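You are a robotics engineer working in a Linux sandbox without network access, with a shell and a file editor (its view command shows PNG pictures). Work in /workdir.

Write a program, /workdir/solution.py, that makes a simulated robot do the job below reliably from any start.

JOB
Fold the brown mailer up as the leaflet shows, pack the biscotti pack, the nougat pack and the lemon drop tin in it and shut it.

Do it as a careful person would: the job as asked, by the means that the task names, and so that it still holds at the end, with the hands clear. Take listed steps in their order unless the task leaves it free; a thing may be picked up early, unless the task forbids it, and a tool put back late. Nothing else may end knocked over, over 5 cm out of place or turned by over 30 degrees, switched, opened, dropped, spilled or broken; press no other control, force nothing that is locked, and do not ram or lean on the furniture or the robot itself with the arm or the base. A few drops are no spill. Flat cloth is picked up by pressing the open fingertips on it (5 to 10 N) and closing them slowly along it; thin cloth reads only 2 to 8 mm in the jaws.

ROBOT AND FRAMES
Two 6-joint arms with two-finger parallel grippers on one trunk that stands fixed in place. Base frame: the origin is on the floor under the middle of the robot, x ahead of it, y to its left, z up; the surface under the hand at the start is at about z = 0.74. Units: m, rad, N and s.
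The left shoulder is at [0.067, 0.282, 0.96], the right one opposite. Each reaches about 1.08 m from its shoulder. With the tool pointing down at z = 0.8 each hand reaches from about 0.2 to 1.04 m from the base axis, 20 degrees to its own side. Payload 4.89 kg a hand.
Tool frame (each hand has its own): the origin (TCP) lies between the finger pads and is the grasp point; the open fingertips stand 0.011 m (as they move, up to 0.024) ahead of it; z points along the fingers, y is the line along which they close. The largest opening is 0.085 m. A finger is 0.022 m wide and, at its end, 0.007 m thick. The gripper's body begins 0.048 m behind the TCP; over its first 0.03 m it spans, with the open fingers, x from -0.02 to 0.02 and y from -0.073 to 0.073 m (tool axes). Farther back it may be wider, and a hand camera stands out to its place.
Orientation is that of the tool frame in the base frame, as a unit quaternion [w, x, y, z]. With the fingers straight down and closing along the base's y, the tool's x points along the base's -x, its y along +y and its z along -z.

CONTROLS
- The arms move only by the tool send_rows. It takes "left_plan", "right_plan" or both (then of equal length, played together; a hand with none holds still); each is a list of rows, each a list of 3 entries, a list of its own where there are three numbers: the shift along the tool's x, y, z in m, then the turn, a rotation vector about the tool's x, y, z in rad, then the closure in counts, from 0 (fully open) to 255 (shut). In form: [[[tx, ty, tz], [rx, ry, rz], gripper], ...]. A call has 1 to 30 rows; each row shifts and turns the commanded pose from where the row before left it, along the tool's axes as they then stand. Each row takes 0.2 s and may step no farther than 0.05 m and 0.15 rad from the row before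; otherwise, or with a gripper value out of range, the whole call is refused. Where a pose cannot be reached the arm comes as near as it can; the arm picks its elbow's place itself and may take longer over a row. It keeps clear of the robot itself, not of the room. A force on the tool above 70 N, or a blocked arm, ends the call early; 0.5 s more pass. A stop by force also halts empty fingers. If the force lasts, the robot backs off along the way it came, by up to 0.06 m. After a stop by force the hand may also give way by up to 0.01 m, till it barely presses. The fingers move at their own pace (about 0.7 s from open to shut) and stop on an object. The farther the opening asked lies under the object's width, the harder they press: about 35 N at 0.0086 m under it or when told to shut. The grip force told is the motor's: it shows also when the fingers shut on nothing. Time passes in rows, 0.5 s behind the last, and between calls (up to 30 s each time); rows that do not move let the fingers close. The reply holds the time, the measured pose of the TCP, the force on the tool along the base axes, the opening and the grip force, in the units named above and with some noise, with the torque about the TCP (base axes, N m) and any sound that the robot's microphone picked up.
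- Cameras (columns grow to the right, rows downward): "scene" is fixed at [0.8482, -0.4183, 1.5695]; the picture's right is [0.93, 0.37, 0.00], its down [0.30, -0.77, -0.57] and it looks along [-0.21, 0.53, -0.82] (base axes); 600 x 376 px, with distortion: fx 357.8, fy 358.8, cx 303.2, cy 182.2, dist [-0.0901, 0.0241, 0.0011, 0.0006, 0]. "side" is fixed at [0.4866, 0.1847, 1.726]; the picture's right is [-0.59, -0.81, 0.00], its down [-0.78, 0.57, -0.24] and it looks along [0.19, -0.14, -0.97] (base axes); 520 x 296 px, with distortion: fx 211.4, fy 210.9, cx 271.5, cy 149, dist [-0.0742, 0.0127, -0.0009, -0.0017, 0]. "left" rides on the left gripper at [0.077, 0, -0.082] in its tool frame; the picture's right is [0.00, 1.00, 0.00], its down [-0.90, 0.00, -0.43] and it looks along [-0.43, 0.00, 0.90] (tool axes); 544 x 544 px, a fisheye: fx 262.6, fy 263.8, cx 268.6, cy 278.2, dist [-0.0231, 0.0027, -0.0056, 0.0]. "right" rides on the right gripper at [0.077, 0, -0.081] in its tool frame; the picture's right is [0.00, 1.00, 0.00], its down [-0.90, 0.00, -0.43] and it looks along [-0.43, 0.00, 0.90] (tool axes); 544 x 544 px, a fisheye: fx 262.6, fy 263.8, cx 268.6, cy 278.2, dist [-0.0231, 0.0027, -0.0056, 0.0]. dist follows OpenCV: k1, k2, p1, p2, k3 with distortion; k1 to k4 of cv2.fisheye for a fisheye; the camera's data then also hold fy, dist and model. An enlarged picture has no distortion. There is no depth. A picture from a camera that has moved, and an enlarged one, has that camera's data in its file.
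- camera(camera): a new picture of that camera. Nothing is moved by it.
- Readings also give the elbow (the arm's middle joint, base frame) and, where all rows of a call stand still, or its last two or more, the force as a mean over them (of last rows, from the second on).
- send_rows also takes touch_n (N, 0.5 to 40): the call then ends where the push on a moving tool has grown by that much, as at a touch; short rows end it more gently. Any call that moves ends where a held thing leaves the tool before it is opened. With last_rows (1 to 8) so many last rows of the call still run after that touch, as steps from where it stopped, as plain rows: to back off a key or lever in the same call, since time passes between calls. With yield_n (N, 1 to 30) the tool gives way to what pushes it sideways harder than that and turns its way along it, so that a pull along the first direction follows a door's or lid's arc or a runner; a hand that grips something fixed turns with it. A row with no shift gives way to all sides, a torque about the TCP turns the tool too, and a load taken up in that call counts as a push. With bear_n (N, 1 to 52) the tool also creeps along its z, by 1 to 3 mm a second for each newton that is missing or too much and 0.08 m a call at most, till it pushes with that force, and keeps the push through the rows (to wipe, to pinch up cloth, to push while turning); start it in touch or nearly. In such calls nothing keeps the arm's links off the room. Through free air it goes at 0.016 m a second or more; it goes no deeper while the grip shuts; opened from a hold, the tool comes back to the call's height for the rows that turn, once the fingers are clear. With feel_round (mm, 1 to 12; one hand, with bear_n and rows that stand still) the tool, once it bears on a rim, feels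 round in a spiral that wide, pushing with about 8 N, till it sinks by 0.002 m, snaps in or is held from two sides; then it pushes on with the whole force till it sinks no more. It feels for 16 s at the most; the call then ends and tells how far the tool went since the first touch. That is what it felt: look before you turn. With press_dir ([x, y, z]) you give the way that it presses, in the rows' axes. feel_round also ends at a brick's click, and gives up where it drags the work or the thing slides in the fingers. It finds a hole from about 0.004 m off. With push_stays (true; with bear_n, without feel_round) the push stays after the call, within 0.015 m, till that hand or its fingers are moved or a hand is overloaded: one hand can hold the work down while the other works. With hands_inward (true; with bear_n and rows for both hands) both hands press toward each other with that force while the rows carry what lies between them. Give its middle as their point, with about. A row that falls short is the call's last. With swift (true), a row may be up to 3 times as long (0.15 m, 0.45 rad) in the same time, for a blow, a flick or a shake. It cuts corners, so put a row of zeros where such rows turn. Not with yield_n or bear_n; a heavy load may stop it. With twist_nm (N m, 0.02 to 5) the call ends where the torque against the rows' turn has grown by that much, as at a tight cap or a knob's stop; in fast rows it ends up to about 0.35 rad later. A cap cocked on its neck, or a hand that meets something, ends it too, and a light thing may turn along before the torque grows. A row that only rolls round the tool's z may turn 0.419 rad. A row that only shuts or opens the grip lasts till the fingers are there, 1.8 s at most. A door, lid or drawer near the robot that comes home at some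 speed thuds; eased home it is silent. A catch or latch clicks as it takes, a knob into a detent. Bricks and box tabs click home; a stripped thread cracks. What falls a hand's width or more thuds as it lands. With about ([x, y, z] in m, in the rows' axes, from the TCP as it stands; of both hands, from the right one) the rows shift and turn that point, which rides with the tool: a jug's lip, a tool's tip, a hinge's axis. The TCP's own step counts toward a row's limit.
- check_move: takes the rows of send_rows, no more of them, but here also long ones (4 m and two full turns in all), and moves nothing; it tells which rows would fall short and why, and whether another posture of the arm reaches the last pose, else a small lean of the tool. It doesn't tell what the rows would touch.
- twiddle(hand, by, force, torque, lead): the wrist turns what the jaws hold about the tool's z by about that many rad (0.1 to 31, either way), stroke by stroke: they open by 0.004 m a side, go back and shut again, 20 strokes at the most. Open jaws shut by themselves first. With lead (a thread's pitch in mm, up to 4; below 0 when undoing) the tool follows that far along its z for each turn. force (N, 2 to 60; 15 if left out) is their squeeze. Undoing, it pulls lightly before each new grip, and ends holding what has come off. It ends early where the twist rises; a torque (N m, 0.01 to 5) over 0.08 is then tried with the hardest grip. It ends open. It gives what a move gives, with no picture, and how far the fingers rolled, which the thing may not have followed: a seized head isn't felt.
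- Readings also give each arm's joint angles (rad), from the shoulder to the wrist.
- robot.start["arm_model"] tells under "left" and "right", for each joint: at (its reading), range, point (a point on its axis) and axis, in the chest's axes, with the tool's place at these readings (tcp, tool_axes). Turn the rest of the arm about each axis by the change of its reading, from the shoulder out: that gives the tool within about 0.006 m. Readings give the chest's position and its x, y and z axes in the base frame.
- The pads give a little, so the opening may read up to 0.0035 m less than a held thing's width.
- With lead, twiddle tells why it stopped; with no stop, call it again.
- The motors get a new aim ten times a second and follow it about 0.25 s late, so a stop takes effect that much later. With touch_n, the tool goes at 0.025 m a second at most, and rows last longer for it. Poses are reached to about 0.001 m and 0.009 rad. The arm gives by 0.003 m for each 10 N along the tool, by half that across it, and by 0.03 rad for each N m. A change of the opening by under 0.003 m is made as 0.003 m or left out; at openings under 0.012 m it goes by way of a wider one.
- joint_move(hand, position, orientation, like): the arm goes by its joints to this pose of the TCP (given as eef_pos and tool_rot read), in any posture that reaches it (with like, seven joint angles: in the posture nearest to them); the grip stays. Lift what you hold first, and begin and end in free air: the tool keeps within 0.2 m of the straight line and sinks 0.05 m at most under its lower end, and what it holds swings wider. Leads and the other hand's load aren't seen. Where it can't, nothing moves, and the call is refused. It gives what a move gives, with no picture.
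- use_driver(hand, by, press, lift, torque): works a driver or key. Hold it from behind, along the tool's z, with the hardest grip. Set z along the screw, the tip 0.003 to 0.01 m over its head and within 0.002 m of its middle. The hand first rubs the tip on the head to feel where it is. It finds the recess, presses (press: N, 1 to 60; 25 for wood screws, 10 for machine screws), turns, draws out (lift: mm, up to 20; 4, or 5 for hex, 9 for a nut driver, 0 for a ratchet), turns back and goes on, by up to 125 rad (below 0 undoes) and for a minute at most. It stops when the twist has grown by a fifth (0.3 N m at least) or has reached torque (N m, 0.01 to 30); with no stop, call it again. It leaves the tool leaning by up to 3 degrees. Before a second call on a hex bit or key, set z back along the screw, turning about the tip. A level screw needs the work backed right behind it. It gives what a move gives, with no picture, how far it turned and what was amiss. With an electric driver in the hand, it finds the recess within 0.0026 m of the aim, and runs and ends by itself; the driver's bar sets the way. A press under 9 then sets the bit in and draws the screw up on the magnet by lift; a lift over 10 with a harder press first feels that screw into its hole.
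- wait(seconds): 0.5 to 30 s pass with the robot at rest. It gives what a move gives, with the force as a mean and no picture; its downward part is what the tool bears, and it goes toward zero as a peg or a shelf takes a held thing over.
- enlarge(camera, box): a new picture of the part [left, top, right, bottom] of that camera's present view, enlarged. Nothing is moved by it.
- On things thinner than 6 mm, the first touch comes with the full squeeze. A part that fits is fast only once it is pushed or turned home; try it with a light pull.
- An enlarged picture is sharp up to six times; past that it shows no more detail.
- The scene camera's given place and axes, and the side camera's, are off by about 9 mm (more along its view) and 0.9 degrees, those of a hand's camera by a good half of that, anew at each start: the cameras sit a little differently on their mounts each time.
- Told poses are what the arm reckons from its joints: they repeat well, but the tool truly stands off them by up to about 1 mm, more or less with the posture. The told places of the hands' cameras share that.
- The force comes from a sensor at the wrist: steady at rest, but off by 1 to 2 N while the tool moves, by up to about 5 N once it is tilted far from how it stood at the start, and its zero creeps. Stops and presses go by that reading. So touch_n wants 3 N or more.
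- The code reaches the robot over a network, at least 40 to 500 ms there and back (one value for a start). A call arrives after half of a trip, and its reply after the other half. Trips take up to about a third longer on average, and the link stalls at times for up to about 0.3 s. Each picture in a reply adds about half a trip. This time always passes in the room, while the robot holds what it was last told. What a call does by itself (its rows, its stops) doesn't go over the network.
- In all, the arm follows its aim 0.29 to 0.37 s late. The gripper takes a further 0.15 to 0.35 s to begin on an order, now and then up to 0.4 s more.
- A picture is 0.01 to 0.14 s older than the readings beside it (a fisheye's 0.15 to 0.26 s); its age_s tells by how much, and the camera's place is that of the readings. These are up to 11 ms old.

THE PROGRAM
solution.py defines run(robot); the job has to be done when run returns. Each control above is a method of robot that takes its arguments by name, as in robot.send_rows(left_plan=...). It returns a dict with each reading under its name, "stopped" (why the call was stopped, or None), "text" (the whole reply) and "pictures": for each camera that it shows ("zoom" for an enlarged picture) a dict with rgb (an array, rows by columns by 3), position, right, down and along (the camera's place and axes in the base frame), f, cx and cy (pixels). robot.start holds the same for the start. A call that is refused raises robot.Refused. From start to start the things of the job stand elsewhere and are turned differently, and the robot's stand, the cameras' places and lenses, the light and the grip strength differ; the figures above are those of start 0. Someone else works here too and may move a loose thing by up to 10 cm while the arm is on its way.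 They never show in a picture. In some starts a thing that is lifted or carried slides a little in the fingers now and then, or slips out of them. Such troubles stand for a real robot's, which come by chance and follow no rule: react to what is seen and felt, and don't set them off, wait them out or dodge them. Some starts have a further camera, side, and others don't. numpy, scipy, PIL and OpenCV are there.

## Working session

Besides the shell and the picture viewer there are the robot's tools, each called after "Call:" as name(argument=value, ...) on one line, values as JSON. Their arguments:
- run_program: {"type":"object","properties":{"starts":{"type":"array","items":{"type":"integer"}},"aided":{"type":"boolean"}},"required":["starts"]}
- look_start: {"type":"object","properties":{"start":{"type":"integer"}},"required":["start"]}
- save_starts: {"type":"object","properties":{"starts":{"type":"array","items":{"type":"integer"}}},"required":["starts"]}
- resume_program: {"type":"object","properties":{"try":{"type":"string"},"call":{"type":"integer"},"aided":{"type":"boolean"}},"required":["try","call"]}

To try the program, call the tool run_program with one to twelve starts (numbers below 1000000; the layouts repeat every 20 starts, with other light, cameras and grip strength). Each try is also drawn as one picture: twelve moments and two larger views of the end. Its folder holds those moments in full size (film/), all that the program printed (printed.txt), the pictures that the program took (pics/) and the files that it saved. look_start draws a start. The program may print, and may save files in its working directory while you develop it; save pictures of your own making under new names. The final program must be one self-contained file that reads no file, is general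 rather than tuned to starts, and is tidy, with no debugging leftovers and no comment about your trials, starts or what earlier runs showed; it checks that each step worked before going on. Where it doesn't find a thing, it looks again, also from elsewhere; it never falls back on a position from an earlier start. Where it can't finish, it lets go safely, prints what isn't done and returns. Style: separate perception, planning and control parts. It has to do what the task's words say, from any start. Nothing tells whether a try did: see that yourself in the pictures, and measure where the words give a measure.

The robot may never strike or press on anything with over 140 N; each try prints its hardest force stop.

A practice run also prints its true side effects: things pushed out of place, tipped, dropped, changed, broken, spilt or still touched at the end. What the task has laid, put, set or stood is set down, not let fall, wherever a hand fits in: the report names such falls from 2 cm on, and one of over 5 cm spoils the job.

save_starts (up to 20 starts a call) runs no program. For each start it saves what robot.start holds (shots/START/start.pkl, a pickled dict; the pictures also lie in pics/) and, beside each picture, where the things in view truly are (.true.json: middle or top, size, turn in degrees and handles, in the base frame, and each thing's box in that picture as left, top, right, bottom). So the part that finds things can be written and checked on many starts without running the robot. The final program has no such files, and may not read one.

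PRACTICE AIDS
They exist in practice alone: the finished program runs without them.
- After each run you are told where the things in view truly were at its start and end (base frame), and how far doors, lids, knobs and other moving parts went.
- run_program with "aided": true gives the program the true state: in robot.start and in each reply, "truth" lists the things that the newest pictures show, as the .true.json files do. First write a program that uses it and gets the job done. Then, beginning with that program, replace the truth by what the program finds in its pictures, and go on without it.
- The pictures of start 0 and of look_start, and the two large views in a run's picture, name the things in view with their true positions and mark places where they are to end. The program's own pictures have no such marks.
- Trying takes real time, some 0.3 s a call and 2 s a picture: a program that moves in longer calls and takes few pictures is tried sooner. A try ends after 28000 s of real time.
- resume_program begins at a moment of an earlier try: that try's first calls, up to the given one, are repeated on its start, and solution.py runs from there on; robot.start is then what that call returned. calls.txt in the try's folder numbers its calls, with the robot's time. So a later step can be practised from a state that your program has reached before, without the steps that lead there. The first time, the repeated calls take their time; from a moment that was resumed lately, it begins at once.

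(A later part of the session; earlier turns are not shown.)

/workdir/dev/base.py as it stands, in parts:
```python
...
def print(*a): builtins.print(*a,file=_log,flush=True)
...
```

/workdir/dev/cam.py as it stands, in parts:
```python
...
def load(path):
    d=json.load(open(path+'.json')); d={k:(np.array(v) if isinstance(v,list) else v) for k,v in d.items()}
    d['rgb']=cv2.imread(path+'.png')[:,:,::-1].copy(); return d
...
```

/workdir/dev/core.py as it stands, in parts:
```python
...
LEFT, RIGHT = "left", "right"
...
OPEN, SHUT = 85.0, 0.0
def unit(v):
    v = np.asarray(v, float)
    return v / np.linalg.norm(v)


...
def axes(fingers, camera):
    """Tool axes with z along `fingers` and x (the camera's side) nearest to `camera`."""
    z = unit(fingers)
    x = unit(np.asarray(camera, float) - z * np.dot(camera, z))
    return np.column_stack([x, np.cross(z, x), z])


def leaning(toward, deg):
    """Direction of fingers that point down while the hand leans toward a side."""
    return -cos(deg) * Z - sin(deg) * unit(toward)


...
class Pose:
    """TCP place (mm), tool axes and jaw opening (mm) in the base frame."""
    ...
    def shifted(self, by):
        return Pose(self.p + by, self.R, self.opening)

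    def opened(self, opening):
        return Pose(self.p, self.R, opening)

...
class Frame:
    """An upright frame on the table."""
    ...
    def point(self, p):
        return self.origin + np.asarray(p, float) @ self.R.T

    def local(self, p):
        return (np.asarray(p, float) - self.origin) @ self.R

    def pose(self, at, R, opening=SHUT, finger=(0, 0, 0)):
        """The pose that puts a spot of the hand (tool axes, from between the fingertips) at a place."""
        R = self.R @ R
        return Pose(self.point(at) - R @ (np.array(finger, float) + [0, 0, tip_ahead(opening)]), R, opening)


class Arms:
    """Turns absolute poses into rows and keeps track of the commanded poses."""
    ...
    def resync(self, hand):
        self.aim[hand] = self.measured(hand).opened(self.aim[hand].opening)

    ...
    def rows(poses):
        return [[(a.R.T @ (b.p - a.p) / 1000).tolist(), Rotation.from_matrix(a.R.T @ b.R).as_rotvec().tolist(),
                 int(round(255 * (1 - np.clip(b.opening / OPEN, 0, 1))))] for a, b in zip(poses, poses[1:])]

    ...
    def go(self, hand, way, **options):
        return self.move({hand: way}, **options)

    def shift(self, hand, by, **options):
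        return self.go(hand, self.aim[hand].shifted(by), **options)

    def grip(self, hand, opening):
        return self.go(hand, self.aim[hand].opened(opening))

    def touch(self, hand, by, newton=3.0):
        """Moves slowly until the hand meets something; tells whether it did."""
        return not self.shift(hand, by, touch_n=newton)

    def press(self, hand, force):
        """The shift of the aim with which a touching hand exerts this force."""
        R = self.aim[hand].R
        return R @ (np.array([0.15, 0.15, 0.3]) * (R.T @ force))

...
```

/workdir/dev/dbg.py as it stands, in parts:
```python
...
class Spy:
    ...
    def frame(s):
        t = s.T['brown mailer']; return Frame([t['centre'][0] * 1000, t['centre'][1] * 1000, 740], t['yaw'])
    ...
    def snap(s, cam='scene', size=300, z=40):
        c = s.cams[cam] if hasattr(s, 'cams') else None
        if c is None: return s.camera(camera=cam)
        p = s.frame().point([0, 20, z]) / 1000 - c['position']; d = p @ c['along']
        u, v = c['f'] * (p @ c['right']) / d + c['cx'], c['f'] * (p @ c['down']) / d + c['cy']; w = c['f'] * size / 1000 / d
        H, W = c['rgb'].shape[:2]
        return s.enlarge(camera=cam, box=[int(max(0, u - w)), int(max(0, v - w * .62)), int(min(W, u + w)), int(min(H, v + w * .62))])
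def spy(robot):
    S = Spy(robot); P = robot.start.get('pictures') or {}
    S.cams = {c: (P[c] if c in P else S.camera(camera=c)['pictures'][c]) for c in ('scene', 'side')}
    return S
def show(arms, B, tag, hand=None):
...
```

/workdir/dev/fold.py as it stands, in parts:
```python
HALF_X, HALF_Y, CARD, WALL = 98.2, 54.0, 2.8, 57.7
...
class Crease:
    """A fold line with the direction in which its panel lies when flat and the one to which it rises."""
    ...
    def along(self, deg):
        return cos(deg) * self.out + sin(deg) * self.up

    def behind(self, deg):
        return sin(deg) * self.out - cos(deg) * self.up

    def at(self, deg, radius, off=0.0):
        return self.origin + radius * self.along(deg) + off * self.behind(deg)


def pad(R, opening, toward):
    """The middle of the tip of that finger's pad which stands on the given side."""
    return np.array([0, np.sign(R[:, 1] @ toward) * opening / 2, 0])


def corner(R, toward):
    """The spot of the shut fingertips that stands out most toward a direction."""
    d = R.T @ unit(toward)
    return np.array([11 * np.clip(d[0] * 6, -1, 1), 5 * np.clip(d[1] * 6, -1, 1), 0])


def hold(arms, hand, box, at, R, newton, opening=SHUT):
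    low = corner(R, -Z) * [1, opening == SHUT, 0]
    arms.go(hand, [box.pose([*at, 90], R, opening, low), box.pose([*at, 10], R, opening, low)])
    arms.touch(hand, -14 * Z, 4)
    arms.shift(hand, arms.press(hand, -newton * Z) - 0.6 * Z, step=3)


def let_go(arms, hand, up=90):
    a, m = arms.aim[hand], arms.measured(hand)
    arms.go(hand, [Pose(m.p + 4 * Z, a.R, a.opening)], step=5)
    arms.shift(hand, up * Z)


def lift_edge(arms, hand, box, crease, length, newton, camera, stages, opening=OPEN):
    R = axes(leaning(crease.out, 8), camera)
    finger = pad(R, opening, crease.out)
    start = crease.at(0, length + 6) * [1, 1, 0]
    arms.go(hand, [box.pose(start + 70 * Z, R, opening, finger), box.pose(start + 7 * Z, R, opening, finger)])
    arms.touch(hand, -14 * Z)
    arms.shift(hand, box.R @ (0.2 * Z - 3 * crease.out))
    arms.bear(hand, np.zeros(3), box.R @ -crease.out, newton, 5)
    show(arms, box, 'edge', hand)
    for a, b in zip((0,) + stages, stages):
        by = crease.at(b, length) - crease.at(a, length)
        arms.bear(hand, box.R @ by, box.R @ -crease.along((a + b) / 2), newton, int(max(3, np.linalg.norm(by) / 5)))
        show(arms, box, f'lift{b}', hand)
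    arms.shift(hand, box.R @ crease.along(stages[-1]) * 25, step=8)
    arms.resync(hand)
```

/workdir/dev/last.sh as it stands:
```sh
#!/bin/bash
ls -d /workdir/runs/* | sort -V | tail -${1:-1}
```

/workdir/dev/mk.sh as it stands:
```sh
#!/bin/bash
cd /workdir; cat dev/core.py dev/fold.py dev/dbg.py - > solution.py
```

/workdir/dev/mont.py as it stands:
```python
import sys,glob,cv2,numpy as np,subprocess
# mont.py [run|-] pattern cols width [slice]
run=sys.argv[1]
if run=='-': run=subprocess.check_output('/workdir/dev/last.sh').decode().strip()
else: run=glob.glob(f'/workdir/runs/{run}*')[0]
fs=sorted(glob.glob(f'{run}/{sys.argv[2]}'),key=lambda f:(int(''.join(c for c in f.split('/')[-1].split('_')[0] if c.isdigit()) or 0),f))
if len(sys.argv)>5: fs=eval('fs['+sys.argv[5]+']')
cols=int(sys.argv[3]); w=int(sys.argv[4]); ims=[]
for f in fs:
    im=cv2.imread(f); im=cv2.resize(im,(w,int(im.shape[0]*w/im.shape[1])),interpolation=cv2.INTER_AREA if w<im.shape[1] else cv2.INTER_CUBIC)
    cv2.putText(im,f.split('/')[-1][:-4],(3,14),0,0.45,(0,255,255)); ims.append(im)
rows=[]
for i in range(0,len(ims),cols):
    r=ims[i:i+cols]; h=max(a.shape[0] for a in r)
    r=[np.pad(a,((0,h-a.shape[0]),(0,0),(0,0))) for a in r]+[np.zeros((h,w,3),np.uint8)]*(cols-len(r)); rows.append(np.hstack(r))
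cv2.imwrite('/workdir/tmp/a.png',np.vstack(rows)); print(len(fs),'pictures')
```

```bash
cd /workdir; python3 - <<'E'
import json
t=json.load(open('shots/18/pics/000_scene.true.json'))['things']
for x in t: x.pop('box',None); print(json.dumps(x)[:260])
E
```

```text
{"name": "brown mailer", "centre": [0.635, -0.072, 0.741], "size": [0.196, 0.108, 0.003], "yaw": -94.0, "tilt": 0, "foot_top_z": [0.74, 0.743]}
{"name": "biscotti pack", "centre": [0.548, 0.277, 0.751], "size": [0.115, 0.038, 0.022], "yaw": -170.0, "tilt": 0, "foot_top_z": [0.74, 0.762]}
{"name": "brown mailer inside", "top": [0.639, -0.072, 0.743], "size": [0.152, 0.081], "yaw": -94.0}
{"name": "nougat pack", "centre": [0.763, 0.211, 0.749], "size": [0.115, 0.03, 0.018], "yaw": 21.0, "tilt": 0, "foot_top_z": [0.74, 0.758]}
{"name": "lemon drop tin", "centre": [0.506, -0.341, 0.75], "size": [0.046, 0.046, 0.021], "yaw": -153.0, "tilt": 0, "foot_top_z": [0.74, 0.761]}
{"name": "brown mailer left inner wall", "centre": [0.648, 0.119, 0.741], "handles": [[0.649, 0.14, 0.741]], "moves": "turns", "axis": [1.0, -0.07, 0.0], "pivot": [0.646, 0.091, 0.741], "now": 0.0, "shut_open": [90.0, 0.0]}
{"name": "brown mailer left wall top", "centre": [0.646, 0.088, 0.741], "moves": "turns", "axis": [1.0, -0.07, 0.0], "pivot": [0.645, 0.084, 0.741], "now": 0.0, "shut_open": [90.0, 0.0]}
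{"name": "brown mailer right front ear", "centre": [0.545, -0.185, 0.741], "handles": [[0.548, -0.203, 0.741]], "moves": "turns", "axis": [-1.0, 0.07, 0.0], "pivot": [0.545, -0.161, 0.741], "now": -0.0, "shut_open": [90.0, 0.0]}
{"name": "brown mailer left front ear", "centre": [0.561, 0.052, 0.741], "handles": [[0.567, 0.07, 0.741]], "moves": "turns", "axis": [1.0, -0.07, 0.0], "pivot": [0.558, 0.029, 0.741], "now": -0.0, "shut_open": [90.0, 0.0]}
{"name": "brown mailer left outer wall", "centre": [0.643, 0.055, 0.741], "moves": "turns", "axis": [1.0, -0.07, 0.0], "pivot": [0.641, 0.026, 0.741], "now": -0.0, "shut_open": [90.0, 0.0]}
{"name": "brown mailer right outer wall", "centre": [0.626, -0.199, 0.741], "moves": "turns", "axis": [-1.0, 0.07, 0.0], "pivot": [0.628, -0.17, 0.741], "now": -0.0, "shut_open": [90.0, 0.0]}
{"name": "brown mailer right wall top", "centre": [0.624, -0.231, 0.741], "moves": "turns", "axis": [-1.0, 0.07, 0.0], "pivot": [0.624, -0.228, 0.741], "now": 0.0, "shut_open": [90.0, 0.0]}
{"name": "brown mailer front wall", "centre": [0.552, -0.066, 0.741], "moves": "turns", "axis": [0.07, 1.0, 0.0], "pivot": [0.581, -0.068, 0.741], "now": 0.0, "shut_open": [90.0, 0.0]}
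{"name": "brown mailer right inner wall", "centre": [0.622, -0.263, 0.741], "handles": [[0.62, -0.284, 0.741]], "moves": "turns", "axis": [-1.0, 0.07, 0.0], "pivot": [0.624, -0.235, 0.741], "now": 0.0, "shut_open": [90.0, 0.0]}
{"name": "brown mailer left back ear", "centre": [0.724, 0.041, 0.741], "handles": [[0.722, 0.059, 0.741]], "moves": "turns", "axis": [1.0, -0.07, 0.0], "pivot": [0.725, 0.017, 0.741], "now": 0.0, "shut_open": [90.0, 0.0]}
{"name": "brown mailer right back ear", "centre": [0.708, -0.196, 0.741], "handles": [[0.703, -0.214, 0.741]], "moves": "turns", "axis": [-1.0, 0.07, 0.0], "pivot": [0.712, -0.172, 0.741], "now": 0.0, "shut_open": [90.0, 0.0]}
```

View /workdir/tmp/r014.png

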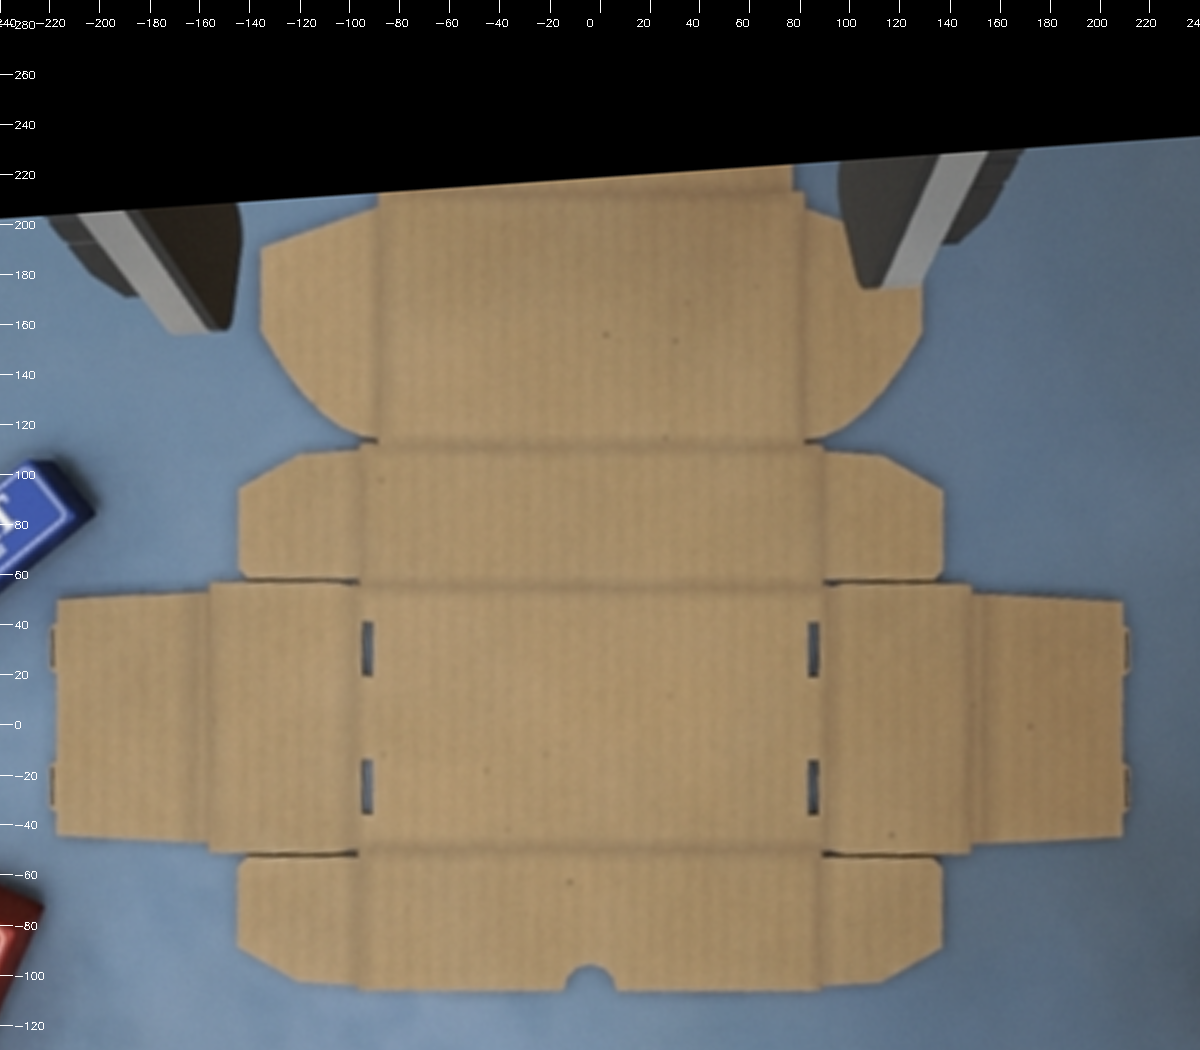

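```bash
cd /workdir; python3 - <<'E'
import pickle, json, numpy as np
np.set_printoptions(precision=3,suppress=True,linewidth=200)
s=pickle.load(open('shots/18/start.pkl','rb'))
print([k for k in s])
for h in ('left','right'):
    m=s['arm_model'][h]; print(h, json.dumps(m,default=lambda a:np.round(a,3).tolist())[:1500])
for i in range(20):
    s=pickle.load(open(f'shots/{i}/start.pkl','rb'))
    T={t['name']:t for t in json.load(open(f'shots/{i}/pics/000_scene.true.json'))['things']}
    m=T['brown mailer']
    print(i, np.array(s['chest position']), np.array(s['left_eef_pos']), np.array(s['right_eef_pos']), m['centre'][:2], m['yaw'], [ (n[:4],T[n]['centre'][:2]) for n in T if 'mailer' not in n])
E
```

```text
['stopped', 'text', 'time', 'left_eef_pos', 'left_tool_rot', 'left_contact_force', 'left_ft_torque', 'left_opening', 'left_finger_force', 'left_joint angles', 'left_elbow', 'right_eef_pos', 'right_tool_rot', 'right_contact_force', 'right_ft_torque', 'right_opening', 'right_finger_force', 'right_joint angles', 'right_elbow', 'chest position', 'chest axes', 'pictures', 'arm_model']
left {"at": [0.17139, 0.16895, 0.0, 1.61268, 1.78181, 1.57062, 0.17122], "range": [[-2.96706, 2.96706], [-1.65806, 1.95477], [0.0, 0.0], [0.03491, 2.86234], [-1.15192, 4.76475], [-2.96706, 2.96706], [-3.05433, 3.05433]], "point": [[0.06, 0.42, 0.0], [0.0365, 0.284, 0.0], [0.0365, 0.284, 0.0], [0.1293, 0.4009, 0.4189], [0.5069, 0.3355, 0.3368], [0.4853, 0.2104, 0.3368], [0.5838, 0.1933, 0.2368]], "axis": [[0.0, 0.0, -1.0], [0.1706, 0.9853, 0.0], [0.0, 0.0, 0.0], [0.1706, 0.9853, 0.0], [-0.1706, -0.9853, 0.0], [0.9853, -0.1706, 0.0], [0.0, 0.0002, 1.0]], "slides": [false, false, false, false, false, false, false], "tcp": [0.5838, 0.1933, 0.0948], "tool_axes": [[-1.0, 0.0002, 0.0], [0.0002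, 1.0, -0.0002], [0.0, -0.0002, -1.0]]}
right {"at": [0.21188, 0.05445, 0.0, 1.67744, 1.73119, 1.57132, 0.21241], "range": [[-2.96706, 2.96706], [-1.65806, 1.95477], [0.0, 0.0], [0.03491, 2.86234], [-1.15192, 4.76475], [-2.96706, 2.96706], [-3.05433, 3.05433]], "point": [[0.06, -0.42, 0.0], [0.031, -0.2851, 0.0], [0.031, -0.2851, 0.0], [0.0812, -0.4083, 0.4244], [0.4595, -0.3269, 0.3615], [0.4328, -0.2028, 0.3615], [0.5305, -0.1818, 0.2614]], "axis": [[0.0, 0.0, 1.0], [-0.2102, 0.9776, 0.0], [0.0, 0.0, 0.0], [-0.2102, 0.9776, 0.0], [0.2102, -0.9776, 0.0], [-0.9777, -0.2102, 0.0007], [-0.0005, -0.0007, -1.0]], "slides": [false, false, false, false, false, false, false], "tcp": [0.5304, -0.1819, 0.1194], "tool_axes": [[-1.0, 0.0005, 0.0005], [0.0005, 1.0, -0.0007], [-0.0005, -0.0007, -1.0]]}
0 [ 0.   -0.    0.96] [0.666 0.317 1.059] [ 0.558 -0.205  1.07 ] [0.639, -0.028] 56.0 [('bisc', [0.522, 0.213]), ('noug', [0.718, 0.262]), ('lemo', [0.705, -0.239])]
1 [0.   0.   0.96] [0.653 0.457 1.006] [ 0.585 -0.098  1.047] [0.617, 0.039] -72.0 [('bisc', [0.533, 0.36]), ('noug', [0.751, 0.299]), ('lemo', [0.559, -0.214])]
2 [-0.   -0.    0.96] [0.549 0.304 0.985] [ 0.53  -0.185  0.976] [0.502, 0.026] -93.0 [('bisc', [0.548, 0.355]), ('noug', [0.717, 0.286]), ('lemo', [0.679, -0.187])]
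3 [-0.    0.    0.96] [0.585 0.414 1.077] [ 0.598 -0.137  1.065] [0.543, 0.061] -61.0 [('bisc', [0.453, 0.393]), ('noug', [0.59, 0.364]), ('lemo', [0.591, -0.251])]
4 [-0.   -0.    0.96] [0.636 0.211 1.   ] [ 0.671 -0.222  0.984] [0.523, -0.077] -119.0 [('bisc', [0.551, 0.314]), ('noug', [0.737, 0.234]), ('lemo', [0.742, -0.373])]
5 [-0.   -0.    0.96] [0.517 0.292 1.012] [ 0.665 -0.157  1.024] [0.581, 0.019] 59.0 [('bisc', [0.532, 0.404]), ('noug', [0.502, 0.287]), ('lemo', [0.648, -0.183])]
6 [-0.    0.    0.96] [0.532 0.308 1.044] [ 0.661 -0.149  1.004] [0.558, -0.014] 10.0 [('bisc', [0.36, 0.312]), ('noug', [0.564, 0.405]), ('lemo', [0.52, -0.301]), ('leaf', [0.909, 0.05])]
7 [0.   0.   0.96] [0.548 0.509 1.066] [0.56  0.008 0.995] [0.612, 0.142] 70.0 [('bisc', [0.596, 0.422]), ('noug', [0.469, 0.418]), ('lemo', [0.513, -0.133]), ('leaf', [0.882, 0.062])]
8 [-0.   -0.    0.96] [0.594 0.276 1.06 ] [ 0.647 -0.241  1.055] [0.739, 0.012] -155.0 [('bisc', [0.627, 0.322]), ('noug', [0.826, 0.317]), ('lemo', [0.714, -0.289])]
9 [-0.   -0.    0.96] [0.617 0.28  1.054] [ 0.619 -0.249  0.981] [0.502, -0.081] -96.0 [('bisc', [0.502, 0.238]), ('noug', [0.657, 0.202]), ('lemo', [0.657, -0.325])]
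10 [-0.    0.    0.96] [0.619 0.305 1.009] [ 0.609 -0.194  1.04 ] [0.526, -0.041] -50.0 [('bisc', [0.491, 0.378]), ('noug', [0.696, 0.211]), ('lemo', [0.677, -0.286])]
11 [0.   0.   0.96] [0.511 0.23  1.053] [ 0.636 -0.187  1.042] [0.688, -0.001] -109.0 [('bisc', [0.594, 0.445]), ('noug', [0.833, 0.305]), ('lemo', [0.745, -0.272])]
12 [ 0.   -0.    0.96] [0.594 0.468 1.019] [ 0.593 -0.064  1.017] [0.589, 0.145] -87.0 [('bisc', [0.762, 0.471]), ('noug', [0.606, 0.496]), ('lemo', [0.714, -0.056])]
13 [0.   0.   0.96] [0.557 0.317 0.979] [ 0.558 -0.05   1.052] [0.665, 0.106] -78.0 [('bisc', [0.563, 0.378]), ('noug', [0.751, 0.323]), ('lemo', [0.615, -0.166])]
14 [ 0.   -0.    0.96] [0.646 0.251 0.991] [ 0.606 -0.29   1.072] [0.603, -0.061] -94.0 [('bisc', [0.499, 0.212]), ('noug', [0.679, 0.192]), ('lemo', [0.482, -0.339])]
15 [ 0.   -0.    0.96] [0.566 0.202 0.993] [ 0.557 -0.306  1.07 ] [0.473, -0.095] -105.0 [('bisc', [0.702, 0.121]), ('noug', [0.598, 0.169]), ('lemo', [0.701, -0.291])]
16 [ 0.   -0.    0.96] [0.61  0.202 1.075] [ 0.666 -0.227  1.042] [0.716, -0.027] -110.0 [('bisc', [0.734, 0.272]), ('noug', [0.903, 0.101]), ('lemo', [0.715, -0.319])]
17 [0.   0.   0.96] [0.607 0.258 1.038] [ 0.567 -0.193  1.071] [0.564, 0.042] -82.0 [('bisc', [0.675, 0.276]), ('noug', [0.77, 0.226]), ('lemo', [0.57, -0.272])]
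18 [ 0.   -0.    0.96] [0.584 0.193 1.055] [ 0.53  -0.182  1.079] [0.635, -0.072] -94.0 [('bisc', [0.548, 0.277]), ('noug', [0.763, 0.211]), ('lemo', [0.506, -0.341])]
19 [-0.   -0.    0.96] [0.538 0.157 1.019] [ 0.679 -0.37   1.027] [0.616, -0.067] -93.0 [('bisc', [0.58, 0.219]), ('noug', [0.767, 0.113]), ('lemo', [0.812, -0.312])]
```

```bash
cd /workdir; python3 - <<'E'
import re
s=open('dev/core.py').read()
a=s.index('    def press(self'); 
s=s[:a]+'''    def arrive(self, hand, way, **options):
        """Moves through free air and takes the pose reached as the new reference."""
        way = [way] if isinstance(way, Pose) else list(way)
        done = self.go(hand, way + way[-1:], **options)
        self.resync(hand)
        return done

    def bear(self, hand, by, direction, newton, rows):
        """Shifts the hand while it keeps pushing along a direction."""
        a = self.aim[hand]
        poses = [a.shifted(np.asarray(by) * k / rows) for k in range(rows + 1)]
        self.reply = self.robot.send_rows(**{hand + "_plan": self.rows(poses)}, bear_n=newton, push_stays=True,
                                          press_dir=(a.R.T @ unit(direction)).tolist())
        self.resync(hand)
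'''
open('dev/core.py','w').write(s)
s=open('dev/fold.py').read()
a=s.index('def hold(')
s=s[:a]+'''def hold(arms, hand, box, at, R, newton, opening=SHUT):
    low = corner(R, -Z) * [1, opening == SHUT, 0]
    arms.arrive(hand, [box.pose([*at, 110], R, opening, low), box.pose([*at, 20], R, opening, low)])
    arms.go(hand, box.pose([*at, CARD + 1], R, opening, low), step=8)
    arms.bear(hand, np.zeros(3), -Z, newton, 5)


def let_go(arms, hand, up=110):
    arms.shift(hand, 35 * Z, step=12)
    arms.resync(hand)
    arms.shift(hand, (up - 20) * Z)


def prise(arms, hand, box, crease, length, newton, camera, stages, opening=OPEN):
    R = axes(leaning(crease.out, np.degrees(4.6 / opening)), camera)
    finger = pad(R, opening, crease.out)
    start = crease.at(0, length + 6) * [1, 1, 0]
    arms.arrive(hand, [box.pose(start + 90 * Z, R, opening, finger), box.pose(start + 7 * Z, R, opening, finger)])
    arms.touch(hand, -14 * Z)
    show(arms, box, 'table', hand)
    arms.shift(hand, box.R @ (0.2 * Z - 3 * crease.out))
    arms.bear(hand, np.zeros(3), box.R @ -crease.out, newton, 5)
    show(arms, box, 'edge', hand)
    for a, b in zip((0,) + stages, stages):
        by = crease.at(b, length) - crease.at(a, length)
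        arms.bear(hand, box.R @ by, box.R @ -crease.along((a + b) / 2), newton, int(max(3, np.linalg.norm(by) / 7)))
        show(arms, box, f'lift{b}', hand)
    arms.shift(hand, box.R @ crease.along(stages[-1]) * 30, step=10)
    arms.resync(hand)


def cradle(box, crease, length, deg, slope, camera, opening, overlap=14.0, off=CARD / 2):
    """The pose in which the outer finger, rising at `slope`, carries a panel's end."""
    R = axes(-crease.along(slope), camera)
    tip = crease.at(deg, length, off) - overlap * crease.along(max(deg, slope))
    return box.pose(tip, R, opening, pad(R, opening, crease.behind(slope)))


def pinch(box, crease, deg, radius, camera, opening=SHUT):
    R = axes(-crease.along(deg), camera)
    return box.pose(crease.at(deg, radius), R, SHUT).opened(opening)
'''
open('dev/fold.py','w').write(s)
E
dev/mk.sh <<'E'
def run(robot):
    S = spy(robot); A = Arms(S); B = S.frame()
    hold(A, RIGHT, B, (160, 0), axes(-Z, X), 14, OPEN); show(A, B, 'held', RIGHT)
    rel = (B.local(A.aim[RIGHT].p), B.R.T @ A.aim[RIGHT].R)
    F = Frame(B.origin + [-55, 0, 0], -90)
    A.bear(RIGHT, F.point(rel[0]) - A.aim[RIGHT].p, -Z, 14, 8); show(A, F, 'drag', RIGHT)
    let_go(A, RIGHT); B = S.frame(); S.snap('side')
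    hold(A, LEFT, B, (-5, 12), axes(leaning([-1, 0.6, 0], 42), [-1, -1, 0]), 38); show(A, B, 'held', LEFT)
    front = Crease([25, -HALF_Y, CARD / 2], -Y)
    prise(A, RIGHT, B, front, WALL, 15, X, (10, 22, 35, 48), 50)
    show(A, B, 'free', RIGHT); B = S.frame()
    s = cradle(B, front, WALL, 19, 58, X, 36)
    A.arrive(RIGHT, [s.shifted(B.R @ [0, -25, 50]), s.shifted(B.R @ [0, -25, 0])]); show(A, B, 'before', RIGHT)
    A.go(RIGHT, [cradle(B, front, WALL, d, 58, X, 36) for d in (19, 30, 40, 50, 58)], step=6); show(A, B, 'cradled', RIGHT)
    A.go(RIGHT, pinch(B, front, 58, 36, X), step=3); A.grip(RIGHT, 0); show(A, B, 'pinched', RIGHT); S.snap()
    let_go(A, LEFT); A.go(LEFT, B.pose([-200, 0, 200], axes(-Z, -Y)))
    def swing(a, b):
        A.go(RIGHT, [pinch(B, front, d, 36, X) for d in np.linspace(a, b, int(abs(b - a) / 7) + 2)[1:]]); show(A, B, f'to{b}', RIGHT)
    def rest(d):
        A.grip(RIGHT, 45); S.wait(seconds=1); show(A, B, 'rest', RIGHT); A.grip(RIGHT, 0)
    swing(58, 135); S.snap(); swing(135, 72); rest(72)
    for k in range(3): swing(72, 135); swing(135, 72)
    rest(72)
    swing(72, 135); S.wait(seconds=20); swing(135, 72); rest(72)
E
```

```text
(no output)
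```

Call:
run_program(starts=[18], aided=true)

```text
start 18: the program ran to its end; ended at 111 s after 48 calls; force stops 0; side effects: treat box front is still touched; picture: runs/015_start18/film.png
truly, at the start (base frame, m): brown mailer middle [0.635, -0.072, 0.741], turned -94.0 degrees; biscotti pack middle [0.548, 0.277, 0.751], turned -170.0 degrees; brown mailer inside top [0.639, -0.072, 0.743], turned -94.0 degrees; nougat pack middle [0.763, 0.211, 0.749], turned 21.0 degrees; lemon drop tin middle [0.506, -0.341, 0.75], turned -153.0 degrees; brown mailer left inner wall middle [0.648, 0.119, 0.741], turned to 0.0 degrees (shut 90.0, open 0.0); brown mailer left wall top middle [0.646, 0.088, 0.741], turned to 0.0 degrees (shut 90.0, open 0.0); brown mailer right front ear middle [0.545, -0.185, 0.741], turned to -0.0 degrees (shut 90.0, open 0.0); brown mailer left front ear middle [0.561, 0.052, 0.741], turned to -0.0 degrees (shut 90.0, open 0.0); brown mailer left outer wall middle [0.643, 0.055, 0.741], turned to -0.0 degrees (shut 90.0, open 0.0); brown mailer right outer wall middle [0.626, -0.199, 0.741], turned to -0.0 degrees (shut 90.0, open 0.0); brown mailer right wall top middle [0.624, -0.231, 0.741], turned to 0.0 degrees (shut 90.0, open 0.0); brown mailer front wall middle [0.552, -0.066, 0.741], turned to 0.0 degrees (shut 90.0, open 0.0); brown mailer right inner wall middle [0.622, -0.263, 0.741], turned to 0.0 degrees (shut 90.0, open 0.0); brown mailer left back ear middle [0.724, 0.041, 0.741], turned to 0.0 degrees (shut 90.0, open 0.0); brown mailer right back ear middle [0.708, -0.196, 0.741], turned to 0.0 degrees (shut 90.0, open 0.0)
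truly, at the end (base frame, m): brown mailer middle [0.609, -0.072, 0.742], turned -94.0 degrees; biscotti pack middle [0.548, 0.277, 0.751], turned -170.0 degrees; brown mailer inside top [0.613, -0.072, 0.743], turned -94.0 degrees; nougat pack middle [0.763, 0.211, 0.749], turned 21.0 degrees; lemon drop tin middle [0.506, -0.341, 0.75], turned -153.0 degrees; brown mailer front wall middle [0.547, -0.067, 0.769], turned to 72.3 degrees (shut 90.0, open 0.0); brown mailer right front ear middle [0.538, -0.185, 0.768], turned to -1.3 degrees (shut 90.0, open 0.0); brown mailer right outer wall middle [0.6, -0.199, 0.742], turned to 0.0 degrees (shut 90.0, open 0.0); brown mailer left front ear middle [0.555, 0.051, 0.768], turned to -1.3 degrees (shut 90.0, open 0.0); brown mailer right wall top middle [0.598, -0.231, 0.742], turned to -0.0 degrees (shut 90.0, open 0.0); brown mailer back wall middle [0.692, -0.078, 0.742], turned to -0.0 degrees (shut 90.0, open 0.0); brown mailer left outer wall middle [0.618, 0.056, 0.742], turned to 0.0 degrees (shut 90.0, open 0.0); brown mailer right back ear middle [0.682, -0.196, 0.742], turned to 0.0 degrees (shut 90.0, open 0.0); brown mailer right inner wall middle [0.595, -0.263, 0.742], turned to 0.0 degrees (shut 90.0, open 0.0); brown mailer left wall top middle [0.621, 0.088, 0.742], turned to 0.0 degrees (shut 90.0, open 0.0); brown mailer left back ear middle [0.699, 0.041, 0.742], turned to 0.1 degrees (shut 90.0, open 0.0)
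truly, parts that move: brown mailer left inner wall turns from 90 (shut) to 0 (open) degrees: 0 at the start, 0 to 0 on the way, 0 at the end; brown mailer left wall top turns from 90 (shut) to 0 (open) degrees: 0 at the start, 0 to 0 on the way, 0 at the end; brown mailer right front ear turns from 90 (shut) to 0 (open) degrees: -0 at the start, -2.5 to -0 on the way, -1.3 at the end; brown mailer left front ear turns from 90 (shut) to 0 (open) degrees: -0 at the start, -2.5 to -0 on the way, -1.3 at the end; brown mailer left outer wall turns from 90 (shut) to 0 (open) degrees: -0 at the start, -0 to 0.1 on the way, 0 at the end; brown mailer right outer wall turns from 90 (shut) to 0 (open) degrees: -0 at the start, -0 to -0 on the way, 0 at the end; brown mailer right wall top turns from 90 (shut) to 0 (open) degrees: 0 at the start, 0 to 0 on the way, -0 at the end; brown mailer front wall turns from 90 (shut) to 0 (open) degrees: 0 at the start, 0 to 136.5 on the way, 72.3 at the end
```

```bash
cd /workdir; cat $(dev/last.sh)/log.txt
```

```text
  3 held       R[160.1   0.6   2.4] w86 F[ 0.9 -3.8 14.5] LF[-0.1 -0.   0.2] box[0. 0.] 0 | 
  4 drag       R[159.8   4.    2. ] w87 F[ 0.2  5.4 11.7] LF[0.  0.  0.1] box[ 0. 25.] -5 | 
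 10 held       L[ 2.3 16.3  6. ] w0 F[ -2.5 -11.2  39.1] RF[-0.2  0.5  0. ] box[0. 0.] 0 | 
 12 table      R[ 25.1 -92.6   2.6] w50 F[-0.7 -0.4  0.1] LF[ -2.5 -10.8  39.1] box[0. 0.] 0 | 
 14 edge       R[ 25.7 -82.2   2.6] w52 F[  0.3 -12.4   0.2] LF[-3.4 -3.9 36.9] box[-0.  3.] 1 | 
 15 lift10     R[ 25.9 -81.   10.6] w52 F[  1.7 -12.5  -1.6] LF[-2.7 -2.2 36.5] box[-0.  3.] 1 | f=8
 16 lift22     R[ 26.  -76.4  22. ] w53 F[  1.5 -13.5  -1.1] LF[-3.3 -0.4 35.7] box[-0.  4.] 1 | f=20
 17 lift35     R[ 26.  -69.2  35.7] w53 F[  1.8 -14.3   3.2] LF[-2.9  1.  37.5] box[-0.  4.] 1 | f=35
 18 lift48     R[ 25.8 -59.2  46.3] w53 F[  2.5 -12.4   7. ] LF[-2.8  1.1 37.6] box[-0.  4.] 1 | f=50
 19 free       R[ 25.4 -75.7  65.8] w50 F[-0.3 -0.2 -0.6] LF[-2.9  0.3 38. ] box[-0.  4.] 1 | f=20
 20 before     R[  24.7 -111.8   16.5] w36 F[ 0.1 -1.7 -0.3] LF[-2.6  0.2 38.5] box[0. 0.] 0 | f=20
 21 cradled    R[ 25.  -63.8  46.9] w37 F[-0.2 -5.6 -2.7] LF[-2.7  0.1 38. ] box[0. 0.] 0 | f=56
 23 pinched    R[ 25.3 -76.   38.4] w3 F[  2.7 -14.9  15.5] LF[-2.3  1.8 36.9] box[0. 0.] 0 | f=59
 28 to135      R[ 25.7 -25.2  31.4] w3 F[ 0.6  6.1 10.4] LF[ 0.  -0.1 -0.4] box[ 0. -1.] 0 | f=135
 30 to72       R[ 25.1 -64.9  41.3] w3 F[ 1.6 -6.5 14.6] LF[-0.   0.2 -0.4] box[-0.  2.] 0 | f=72
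 32 rest       R[ 24.5 -66.2  43.5] w45 F[ 0.  -0.6  0. ] LF[ 0.  -0.2 -0.4] box[-0.  3.] 0 | f=69
 34 to135      R[ 25.8 -26.8  31. ] w3 F[ 1.   6.2 12.1] LF[ 0.2  0.1 -0.3] box[ 0. -3.] 0 | f=135
 35 to72       R[ 24.8 -66.6  41.2] w3 F[ 2.1 -5.8 15.1] LF[-0.   0.1 -0.2] box[0. 0.] 0 | f=72
 36 to135      R[ 25.2 -26.5  30.4] w3 F[ 0.   7.  11.3] LF[-0.1  0.2 -0.2] box[ 0. -3.] 0 | f=136
 37 to72       R[ 24.7 -66.3  41.1] w3 F[ 2.5 -7.1 17.3] LF[ 0.1 -0.1  0. ] box[0. 0.] 0 | f=72
 38 to135      R[ 25.3 -26.4  30.1] w3 F[-0.8  6.7 12.6] LF[ 0.1 -0.1  0.1] box[ 0. -2.] 0 | f=136 LfE=-2 RfE=-2
 39 to72       R[ 24.9 -66.6  40.6] w3 F[ 2.9 -6.6 16.4] LF[ 0.1 -0.2  0.2] box[0. 0.] 0 | f=72
 41 rest       R[ 24.9 -67.6  43. ] w45 F[-0.4 -1.2 -0.4] LF[0.1 0.1 0.3] box[0. 0.] 0 | f=72
 43 to135      R[ 25.4 -26.6  29.5] w3 F[ 0.4  6.3 13.1] LF[-0.1  0.1  0. ] box[ 0. -2.] 0 | f=136 LfE=-2 RfE=-2
 45 to72       R[ 24.8 -66.2  40.3] w3 F[ 2.4 -6.3 17.7] LF[-0.2  0.1  0.2] box[0. 0.] 0 | f=73
 47 rest       R[ 24.6 -66.7  42.6] w45 F[-0.5 -0.6  0. ] LF[-0.3 -0.1  0. ] box[0. 0.] 0 | f=72
```

```bash
cd /workdir
python3 dev/mont.py - 'pics/*zoom.png' 2 700; ls runs/015_start18/pics
```

```text
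3 pictures
000_left.json
000_left.png
000_right.json
000_right.png
000_scene.json
000_scene.png
000_side.json
000_side.png
008_zoom.json
008_zoom.png
030_zoom.json
030_zoom.png
037_zoom.json
037_zoom.png
```

View /workdir/tmp/a.png

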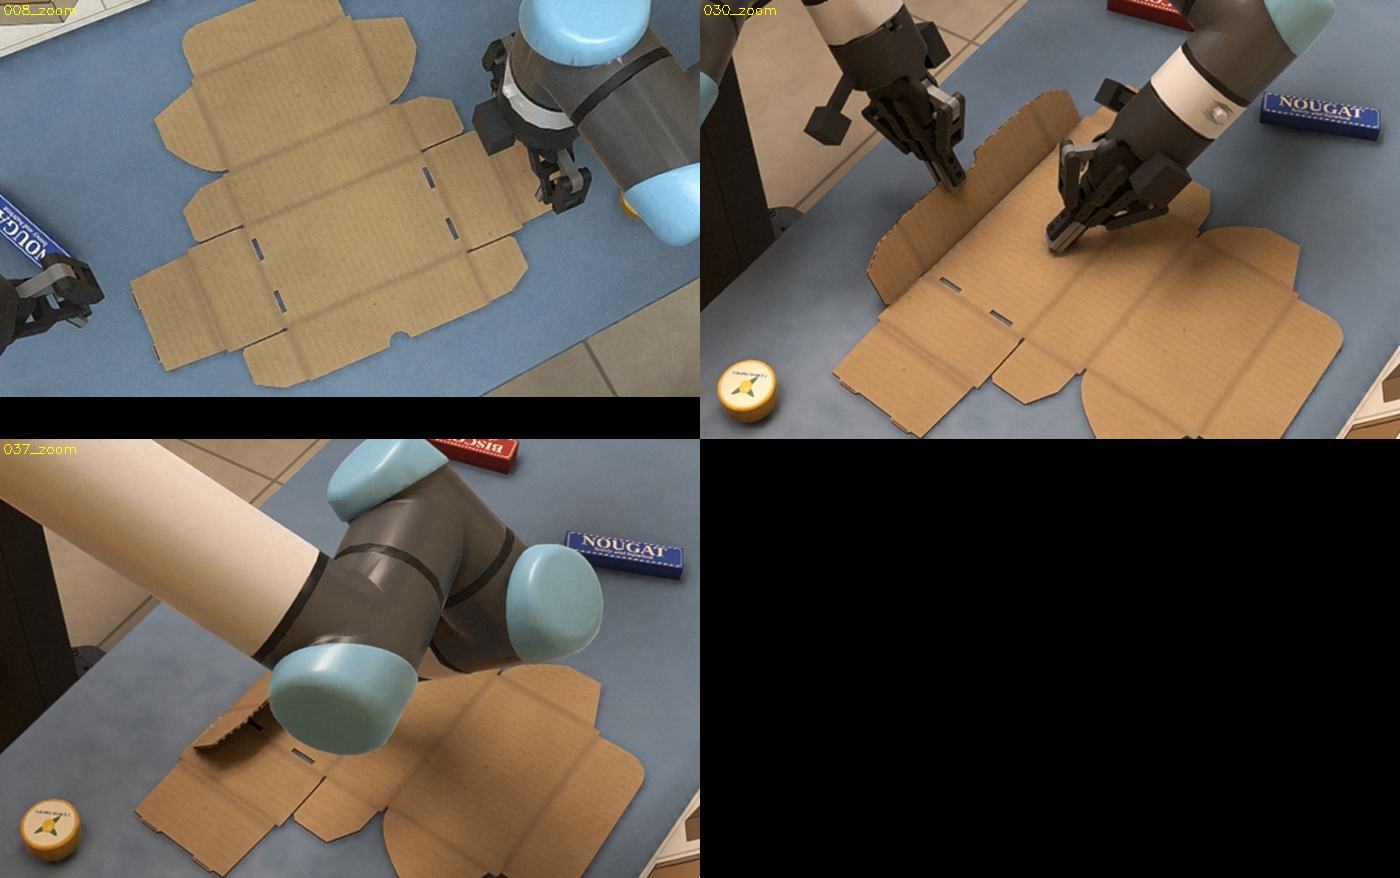

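```bash
cd /workdir; cat >> dev/fold.py <<'E'


def carried(pose, old, new):
    """The pose that keeps its place on a thing which moves from one frame to another."""
    return Pose(new.point(old.local(pose.p)), new.R @ old.R.T @ pose.R, pose.opening)


def steps(a, b, size):
    return np.linspace(a, b, int(np.ceil(abs(b - a) / size)) + 1)[1:]
E
dev/mk.sh <<'E'
def run(robot):
    S = spy(robot); A = Arms(S); B = S.frame(); A.aim[RIGHT].opening = 0
    F = Frame([575, -60, 740], -90)
    A.go(RIGHT, carried(A.aim[RIGHT], B, F).shifted([0,0,1]), step=10); A.grip(RIGHT, 30); A.shift(RIGHT, 90 * Z); show(A, F, 'carried', RIGHT)
    B = S.frame()
    A.go(RIGHT, B.pose([150, 100, 150], axes(-Z, X)))
    hold(A, LEFT, B, (-160, 0), axes(leaning(-X, 35), -Y), 38); show(A, B, 'held', LEFT)
    back = Crease([-45, HALF_Y, CARD / 2], Y); L = 213.7
    prise(A, RIGHT, B, back, L, 7, X, (5, 11, 18, 26))
    show(A, B, 'free', RIGHT); S.snap()
    s = cradle(B, back, L, 5, 65, X, 85, 14)
    A.arrive(RIGHT, [s.shifted(B.R @ [0, 18, 100]), s.shifted(B.R @ [0, 18, 0])]); show(A, B, 'before', RIGHT)
    A.go(RIGHT, s, step=8)
    for a, b in ((5, 30), (30, 60), (60, 90), (90, 120), (120, 140), (140, 150)):
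        A.go(RIGHT, [cradle(B, back, L, d, np.clip(d + 20, 65, 90), X, 85, np.interp(d, [5, 30], [14, 26])) for d in steps(a, b, 4)]); show(A, B, f'to{b}', RIGHT)
    S.snap()
    A.go(RIGHT, [cradle(B, back, L, d, 90, X, 85, 26) for d in steps(150, 80, 5)]); A.shift(RIGHT, 60 * Z); show(A, B, f'free', RIGHT)
    S.snap(); show(A, B, f'free', RIGHT)
E
```

```text
(no output)
```

Call:
resume_program(try="runs/015_start18", call=48, aided=true)

```text
start 18: the program ran to its end; ended at 157 s after 31 calls; force stops 0; side effects: treat box left roll is still touched; treat box left inner is still touched; picture: runs/016_start18/film.png
truly, at the start (base frame, m): brown mailer middle [0.635, -0.072, 0.741], turned -94.0 degrees; biscotti pack middle [0.548, 0.277, 0.751], turned -170.0 degrees; brown mailer inside top [0.639, -0.072, 0.743], turned -94.0 degrees; nougat pack middle [0.763, 0.211, 0.749], turned 21.0 degrees; lemon drop tin middle [0.506, -0.341, 0.75], turned -153.0 degrees; brown mailer left inner wall middle [0.648, 0.119, 0.741], turned to 0.0 degrees (shut 90.0, open 0.0); brown mailer left wall top middle [0.646, 0.088, 0.741], turned to 0.0 degrees (shut 90.0, open 0.0); brown mailer right front ear middle [0.545, -0.185, 0.741], turned to -0.0 degrees (shut 90.0, open 0.0); brown mailer left front ear middle [0.561, 0.052, 0.741], turned to -0.0 degrees (shut 90.0, open 0.0); brown mailer left outer wall middle [0.643, 0.055, 0.741], turned to -0.0 degrees (shut 90.0, open 0.0); brown mailer right outer wall middle [0.626, -0.199, 0.741], turned to -0.0 degrees (shut 90.0, open 0.0); brown mailer right wall top middle [0.624, -0.231, 0.741], turned to 0.0 degrees (shut 90.0, open 0.0); brown mailer front wall middle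 [0.552, -0.066, 0.741], turned to 0.0 degrees (shut 90.0, open 0.0); brown mailer right inner wall middle [0.622, -0.263, 0.741], turned to 0.0 degrees (shut 90.0, open 0.0); brown mailer left back ear middle [0.724, 0.041, 0.741], turned to 0.0 degrees (shut 90.0, open 0.0); brown mailer right back ear middle [0.708, -0.196, 0.741], turned to 0.0 degrees (shut 90.0, open 0.0)
truly, at the end (base frame, m): brown mailer middle [0.58, -0.06, 0.742], turned -91.0 degrees; biscotti pack middle [0.548, 0.277, 0.751], turned -170.0 degrees; brown mailer inside top [0.584, -0.06, 0.743], turned -91.0 degrees; nougat pack middle [0.763, 0.211, 0.749], turned 21.0 degrees; lemon drop tin middle [0.506, -0.341, 0.75], turned -153.0 degrees; brown mailer left wall top middle [0.582, 0.1, 0.741], turned to -0.0 degrees (shut 90.0, open 0.0); brown mailer left inner wall middle [0.582, 0.132, 0.741], turned to 0.4 degrees (shut 90.0, open 0.0); brown mailer left outer wall middle [0.581, 0.068, 0.742], turned to -0.4 degrees (shut 90.0, open 0.0); brown mailer left front ear middle [0.517, 0.059, 0.768], turned to -1.3 degrees (shut 90.0, open 0.0); brown mailer left back ear middle [0.663, 0.058, 0.742], turned to 1.4 degrees (shut 90.0, open 0.0); brown mailer left lid wing middle [0.746, 0.047, 0.742], turned to 0.1 degrees (shut 90.0, open 0.0); brown mailer front wall middle [0.516, -0.059, 0.769], turned to 69.5 degrees (shut 90.0, open 0.0); brown mailer back wall middle [0.663, -0.061, 0.742], turned to -0.0 degrees (shut 90.0, open 0.0); brown mailer lid middle [0.744, -0.062, 0.742], turned to 0.6 degrees (shut 90.0, open 0.0); brown mailer right front ear middle [0.514, -0.178, 0.767], turned to -1.3 degrees (shut 90.0, open 0.0); brown mailer tuck flap middle [0.822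, -0.062, 0.743], turned to 0.2 degrees (shut 90.0, open 0.0)
truly, parts that move: brown mailer left inner wall turns from 90 (shut) to 0 (open) degrees: 0 at the start, 0 to 0.4 on the way, 0.4 at the end; brown mailer left wall top turns from 90 (shut) to 0 (open) degrees: 0 at the start, -0.3 to 0 on the way, -0 at the end; brown mailer right front ear turns from 90 (shut) to 0 (open) degrees: -0 at the start, -2.5 to -0 on the way, -1.3 at the end; brown mailer left front ear turns from 90 (shut) to 0 (open) degrees: -0 at the start, -2.5 to -0 on the way, -1.3 at the end; brown mailer left outer wall turns from 90 (shut) to 0 (open) degrees: -0 at the start, -0.5 to 0.1 on the way, -0.4 at the end; brown mailer right outer wall turns from 90 (shut) to 0 (open) degrees: -0 at the start, -0 to 0.4 on the way, 0.4 at the end; brown mailer right wall top turns from 90 (shut) to 0 (open) degrees: 0 at the start, 0 to 0 on the way, -0 at the end; brown mailer front wall turns from 90 (shut) to 0 (open) degrees: 0 at the start, 0 to 136.5 on the way, 69.5 at the end
```

```bash
cd /workdir; cat $(dev/last.sh)/log.txt; python3 dev/mont.py - 'pics/*zoom.png' 3 500 -3:
```

```text
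  5 carried    R[ 25.  -66.2 124.4] w30 F[-0.2 -1.3 -0.9] LF[0.  0.  0.1] box[0. 5.] 0 | f=70
  9 held       L[-156.1   -0.4    3.9] w0 F[ 0.1 -9.9 37.2] RF[-0.8  0.  -0.1] box[0. 0.] 0 | f=70
 11 table      R[-44.9 231.9   1.9] w85 F[-0.7 -0.5  0.4] LF[ 0.2 -9.5 37.2] box[0. 0.] 0 | f=70
 13 edge       R[-44.1 225.7   1.7] w85 F[1.1 5.5 0.7] LF[ 0.1 -9.2 37.5] box[0. 0.] -1 | f=70
 14 lift5      R[-44.  224.8  20.9] w85 F[ 1.1  3.7 -0.5] LF[-0.  -9.1 37.2] box[0. 0.] -1 | b=3 f=70 lid=3
 15 lift11     R[-44.2 221.4  42.5] w85 F[ 1.7  4.6 -0.3] LF[-0.  -9.3 37.3] box[0. 0.] -1 | b=6 f=70 lid=6 tuck=2
 16 lift18     R[-44.2 214.   67.6] w85 F[ 1.7  5.2 -0.3] LF[-0.1 -9.4 37.3] box[0. 0.] -1 | b=9 f=70 lid=10 tuck=4
 17 lift26     R[-44.7 201.7  94.9] w85 F[1.2 4.6 0.5] LF[-0.  -9.3 37.4] box[0. 0.] -1 | b=14 f=70 lid=15 tuck=6
 18 free       R[-44.8 226.7 107.8] w85 F[-0.2 -0.3 -0.3] LF[ 0.3 -9.2 37.4] box[0. 0.] -1 | f=70
  NOTE 20 right hand out of reach, approached as far as the arm can: row 2 (row 2: joint 3 at its end (1 is at the shoulder); short by 0.006 m and 0.07 rad)
 20 before     R[-44.2 232.5 114.8] w85 F[-0.3  1.  -0.9] LF[ 0.3 -9.  36.9] box[0. 0.] -1 | f=70
  NOTE 21 right hand out of reach, approached as far as the arm can: row 3 (row 3: joint 3 at its end (1 is at the shoulder); short by 0.007 m and 0.017 rad)
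 22 to30       R[-43.4 183.6 170.5] w85 F[-0.5  1.4 -0.8] LF[ 0.4 -8.9 37. ] box[0. 0.] -1 | f=70
 23 to60       R[-43.   99.1 223.3] w85 F[-0.5 -0.2 -0.7] LF[-0.3 -8.3 36.8] box[0. 0.] -1 | f=70
 24 to90       R[-42.9  -5.7 226.6] w85 F[-0.4 -0.2 -0.4] LF[ 0.3 -8.6 36.9] box[0. 0.] -1 | f=70
 25 to120      R[-43.1 -94.3 187.2] w85 F[-0.7 -0.1 -0.4] LF[ 0.3 -8.8 37.1] box[0. 0.] -1 | f=70
 26 to140      R[ -43.4 -137.3  137.9] w85 F[-0.9 -1.   0. ] LF[ 0.4 -8.9 37.3] box[0. 0.] -1 | f=70
 27 to150      R[ -43.8 -151.8  108. ] w85 F[-0.4 -1.   0. ] LF[-0.  -8.7 36.9] box[0. 0.] -1 | f=70
 30 free       R[-42.8  21.4 288.9] w85 F[-0.3 -0.3 -0.6] LF[-0.1 -8.2 36.5] box[0. 0.] -1 | f=70
 31 free       R[-42.8  21.4 288.9] w85 F[-0.3 -0.3 -0.6] LF[-0.1 -8.2 36.5] box[0. 0.] -1 | f=70
3 pictures
```

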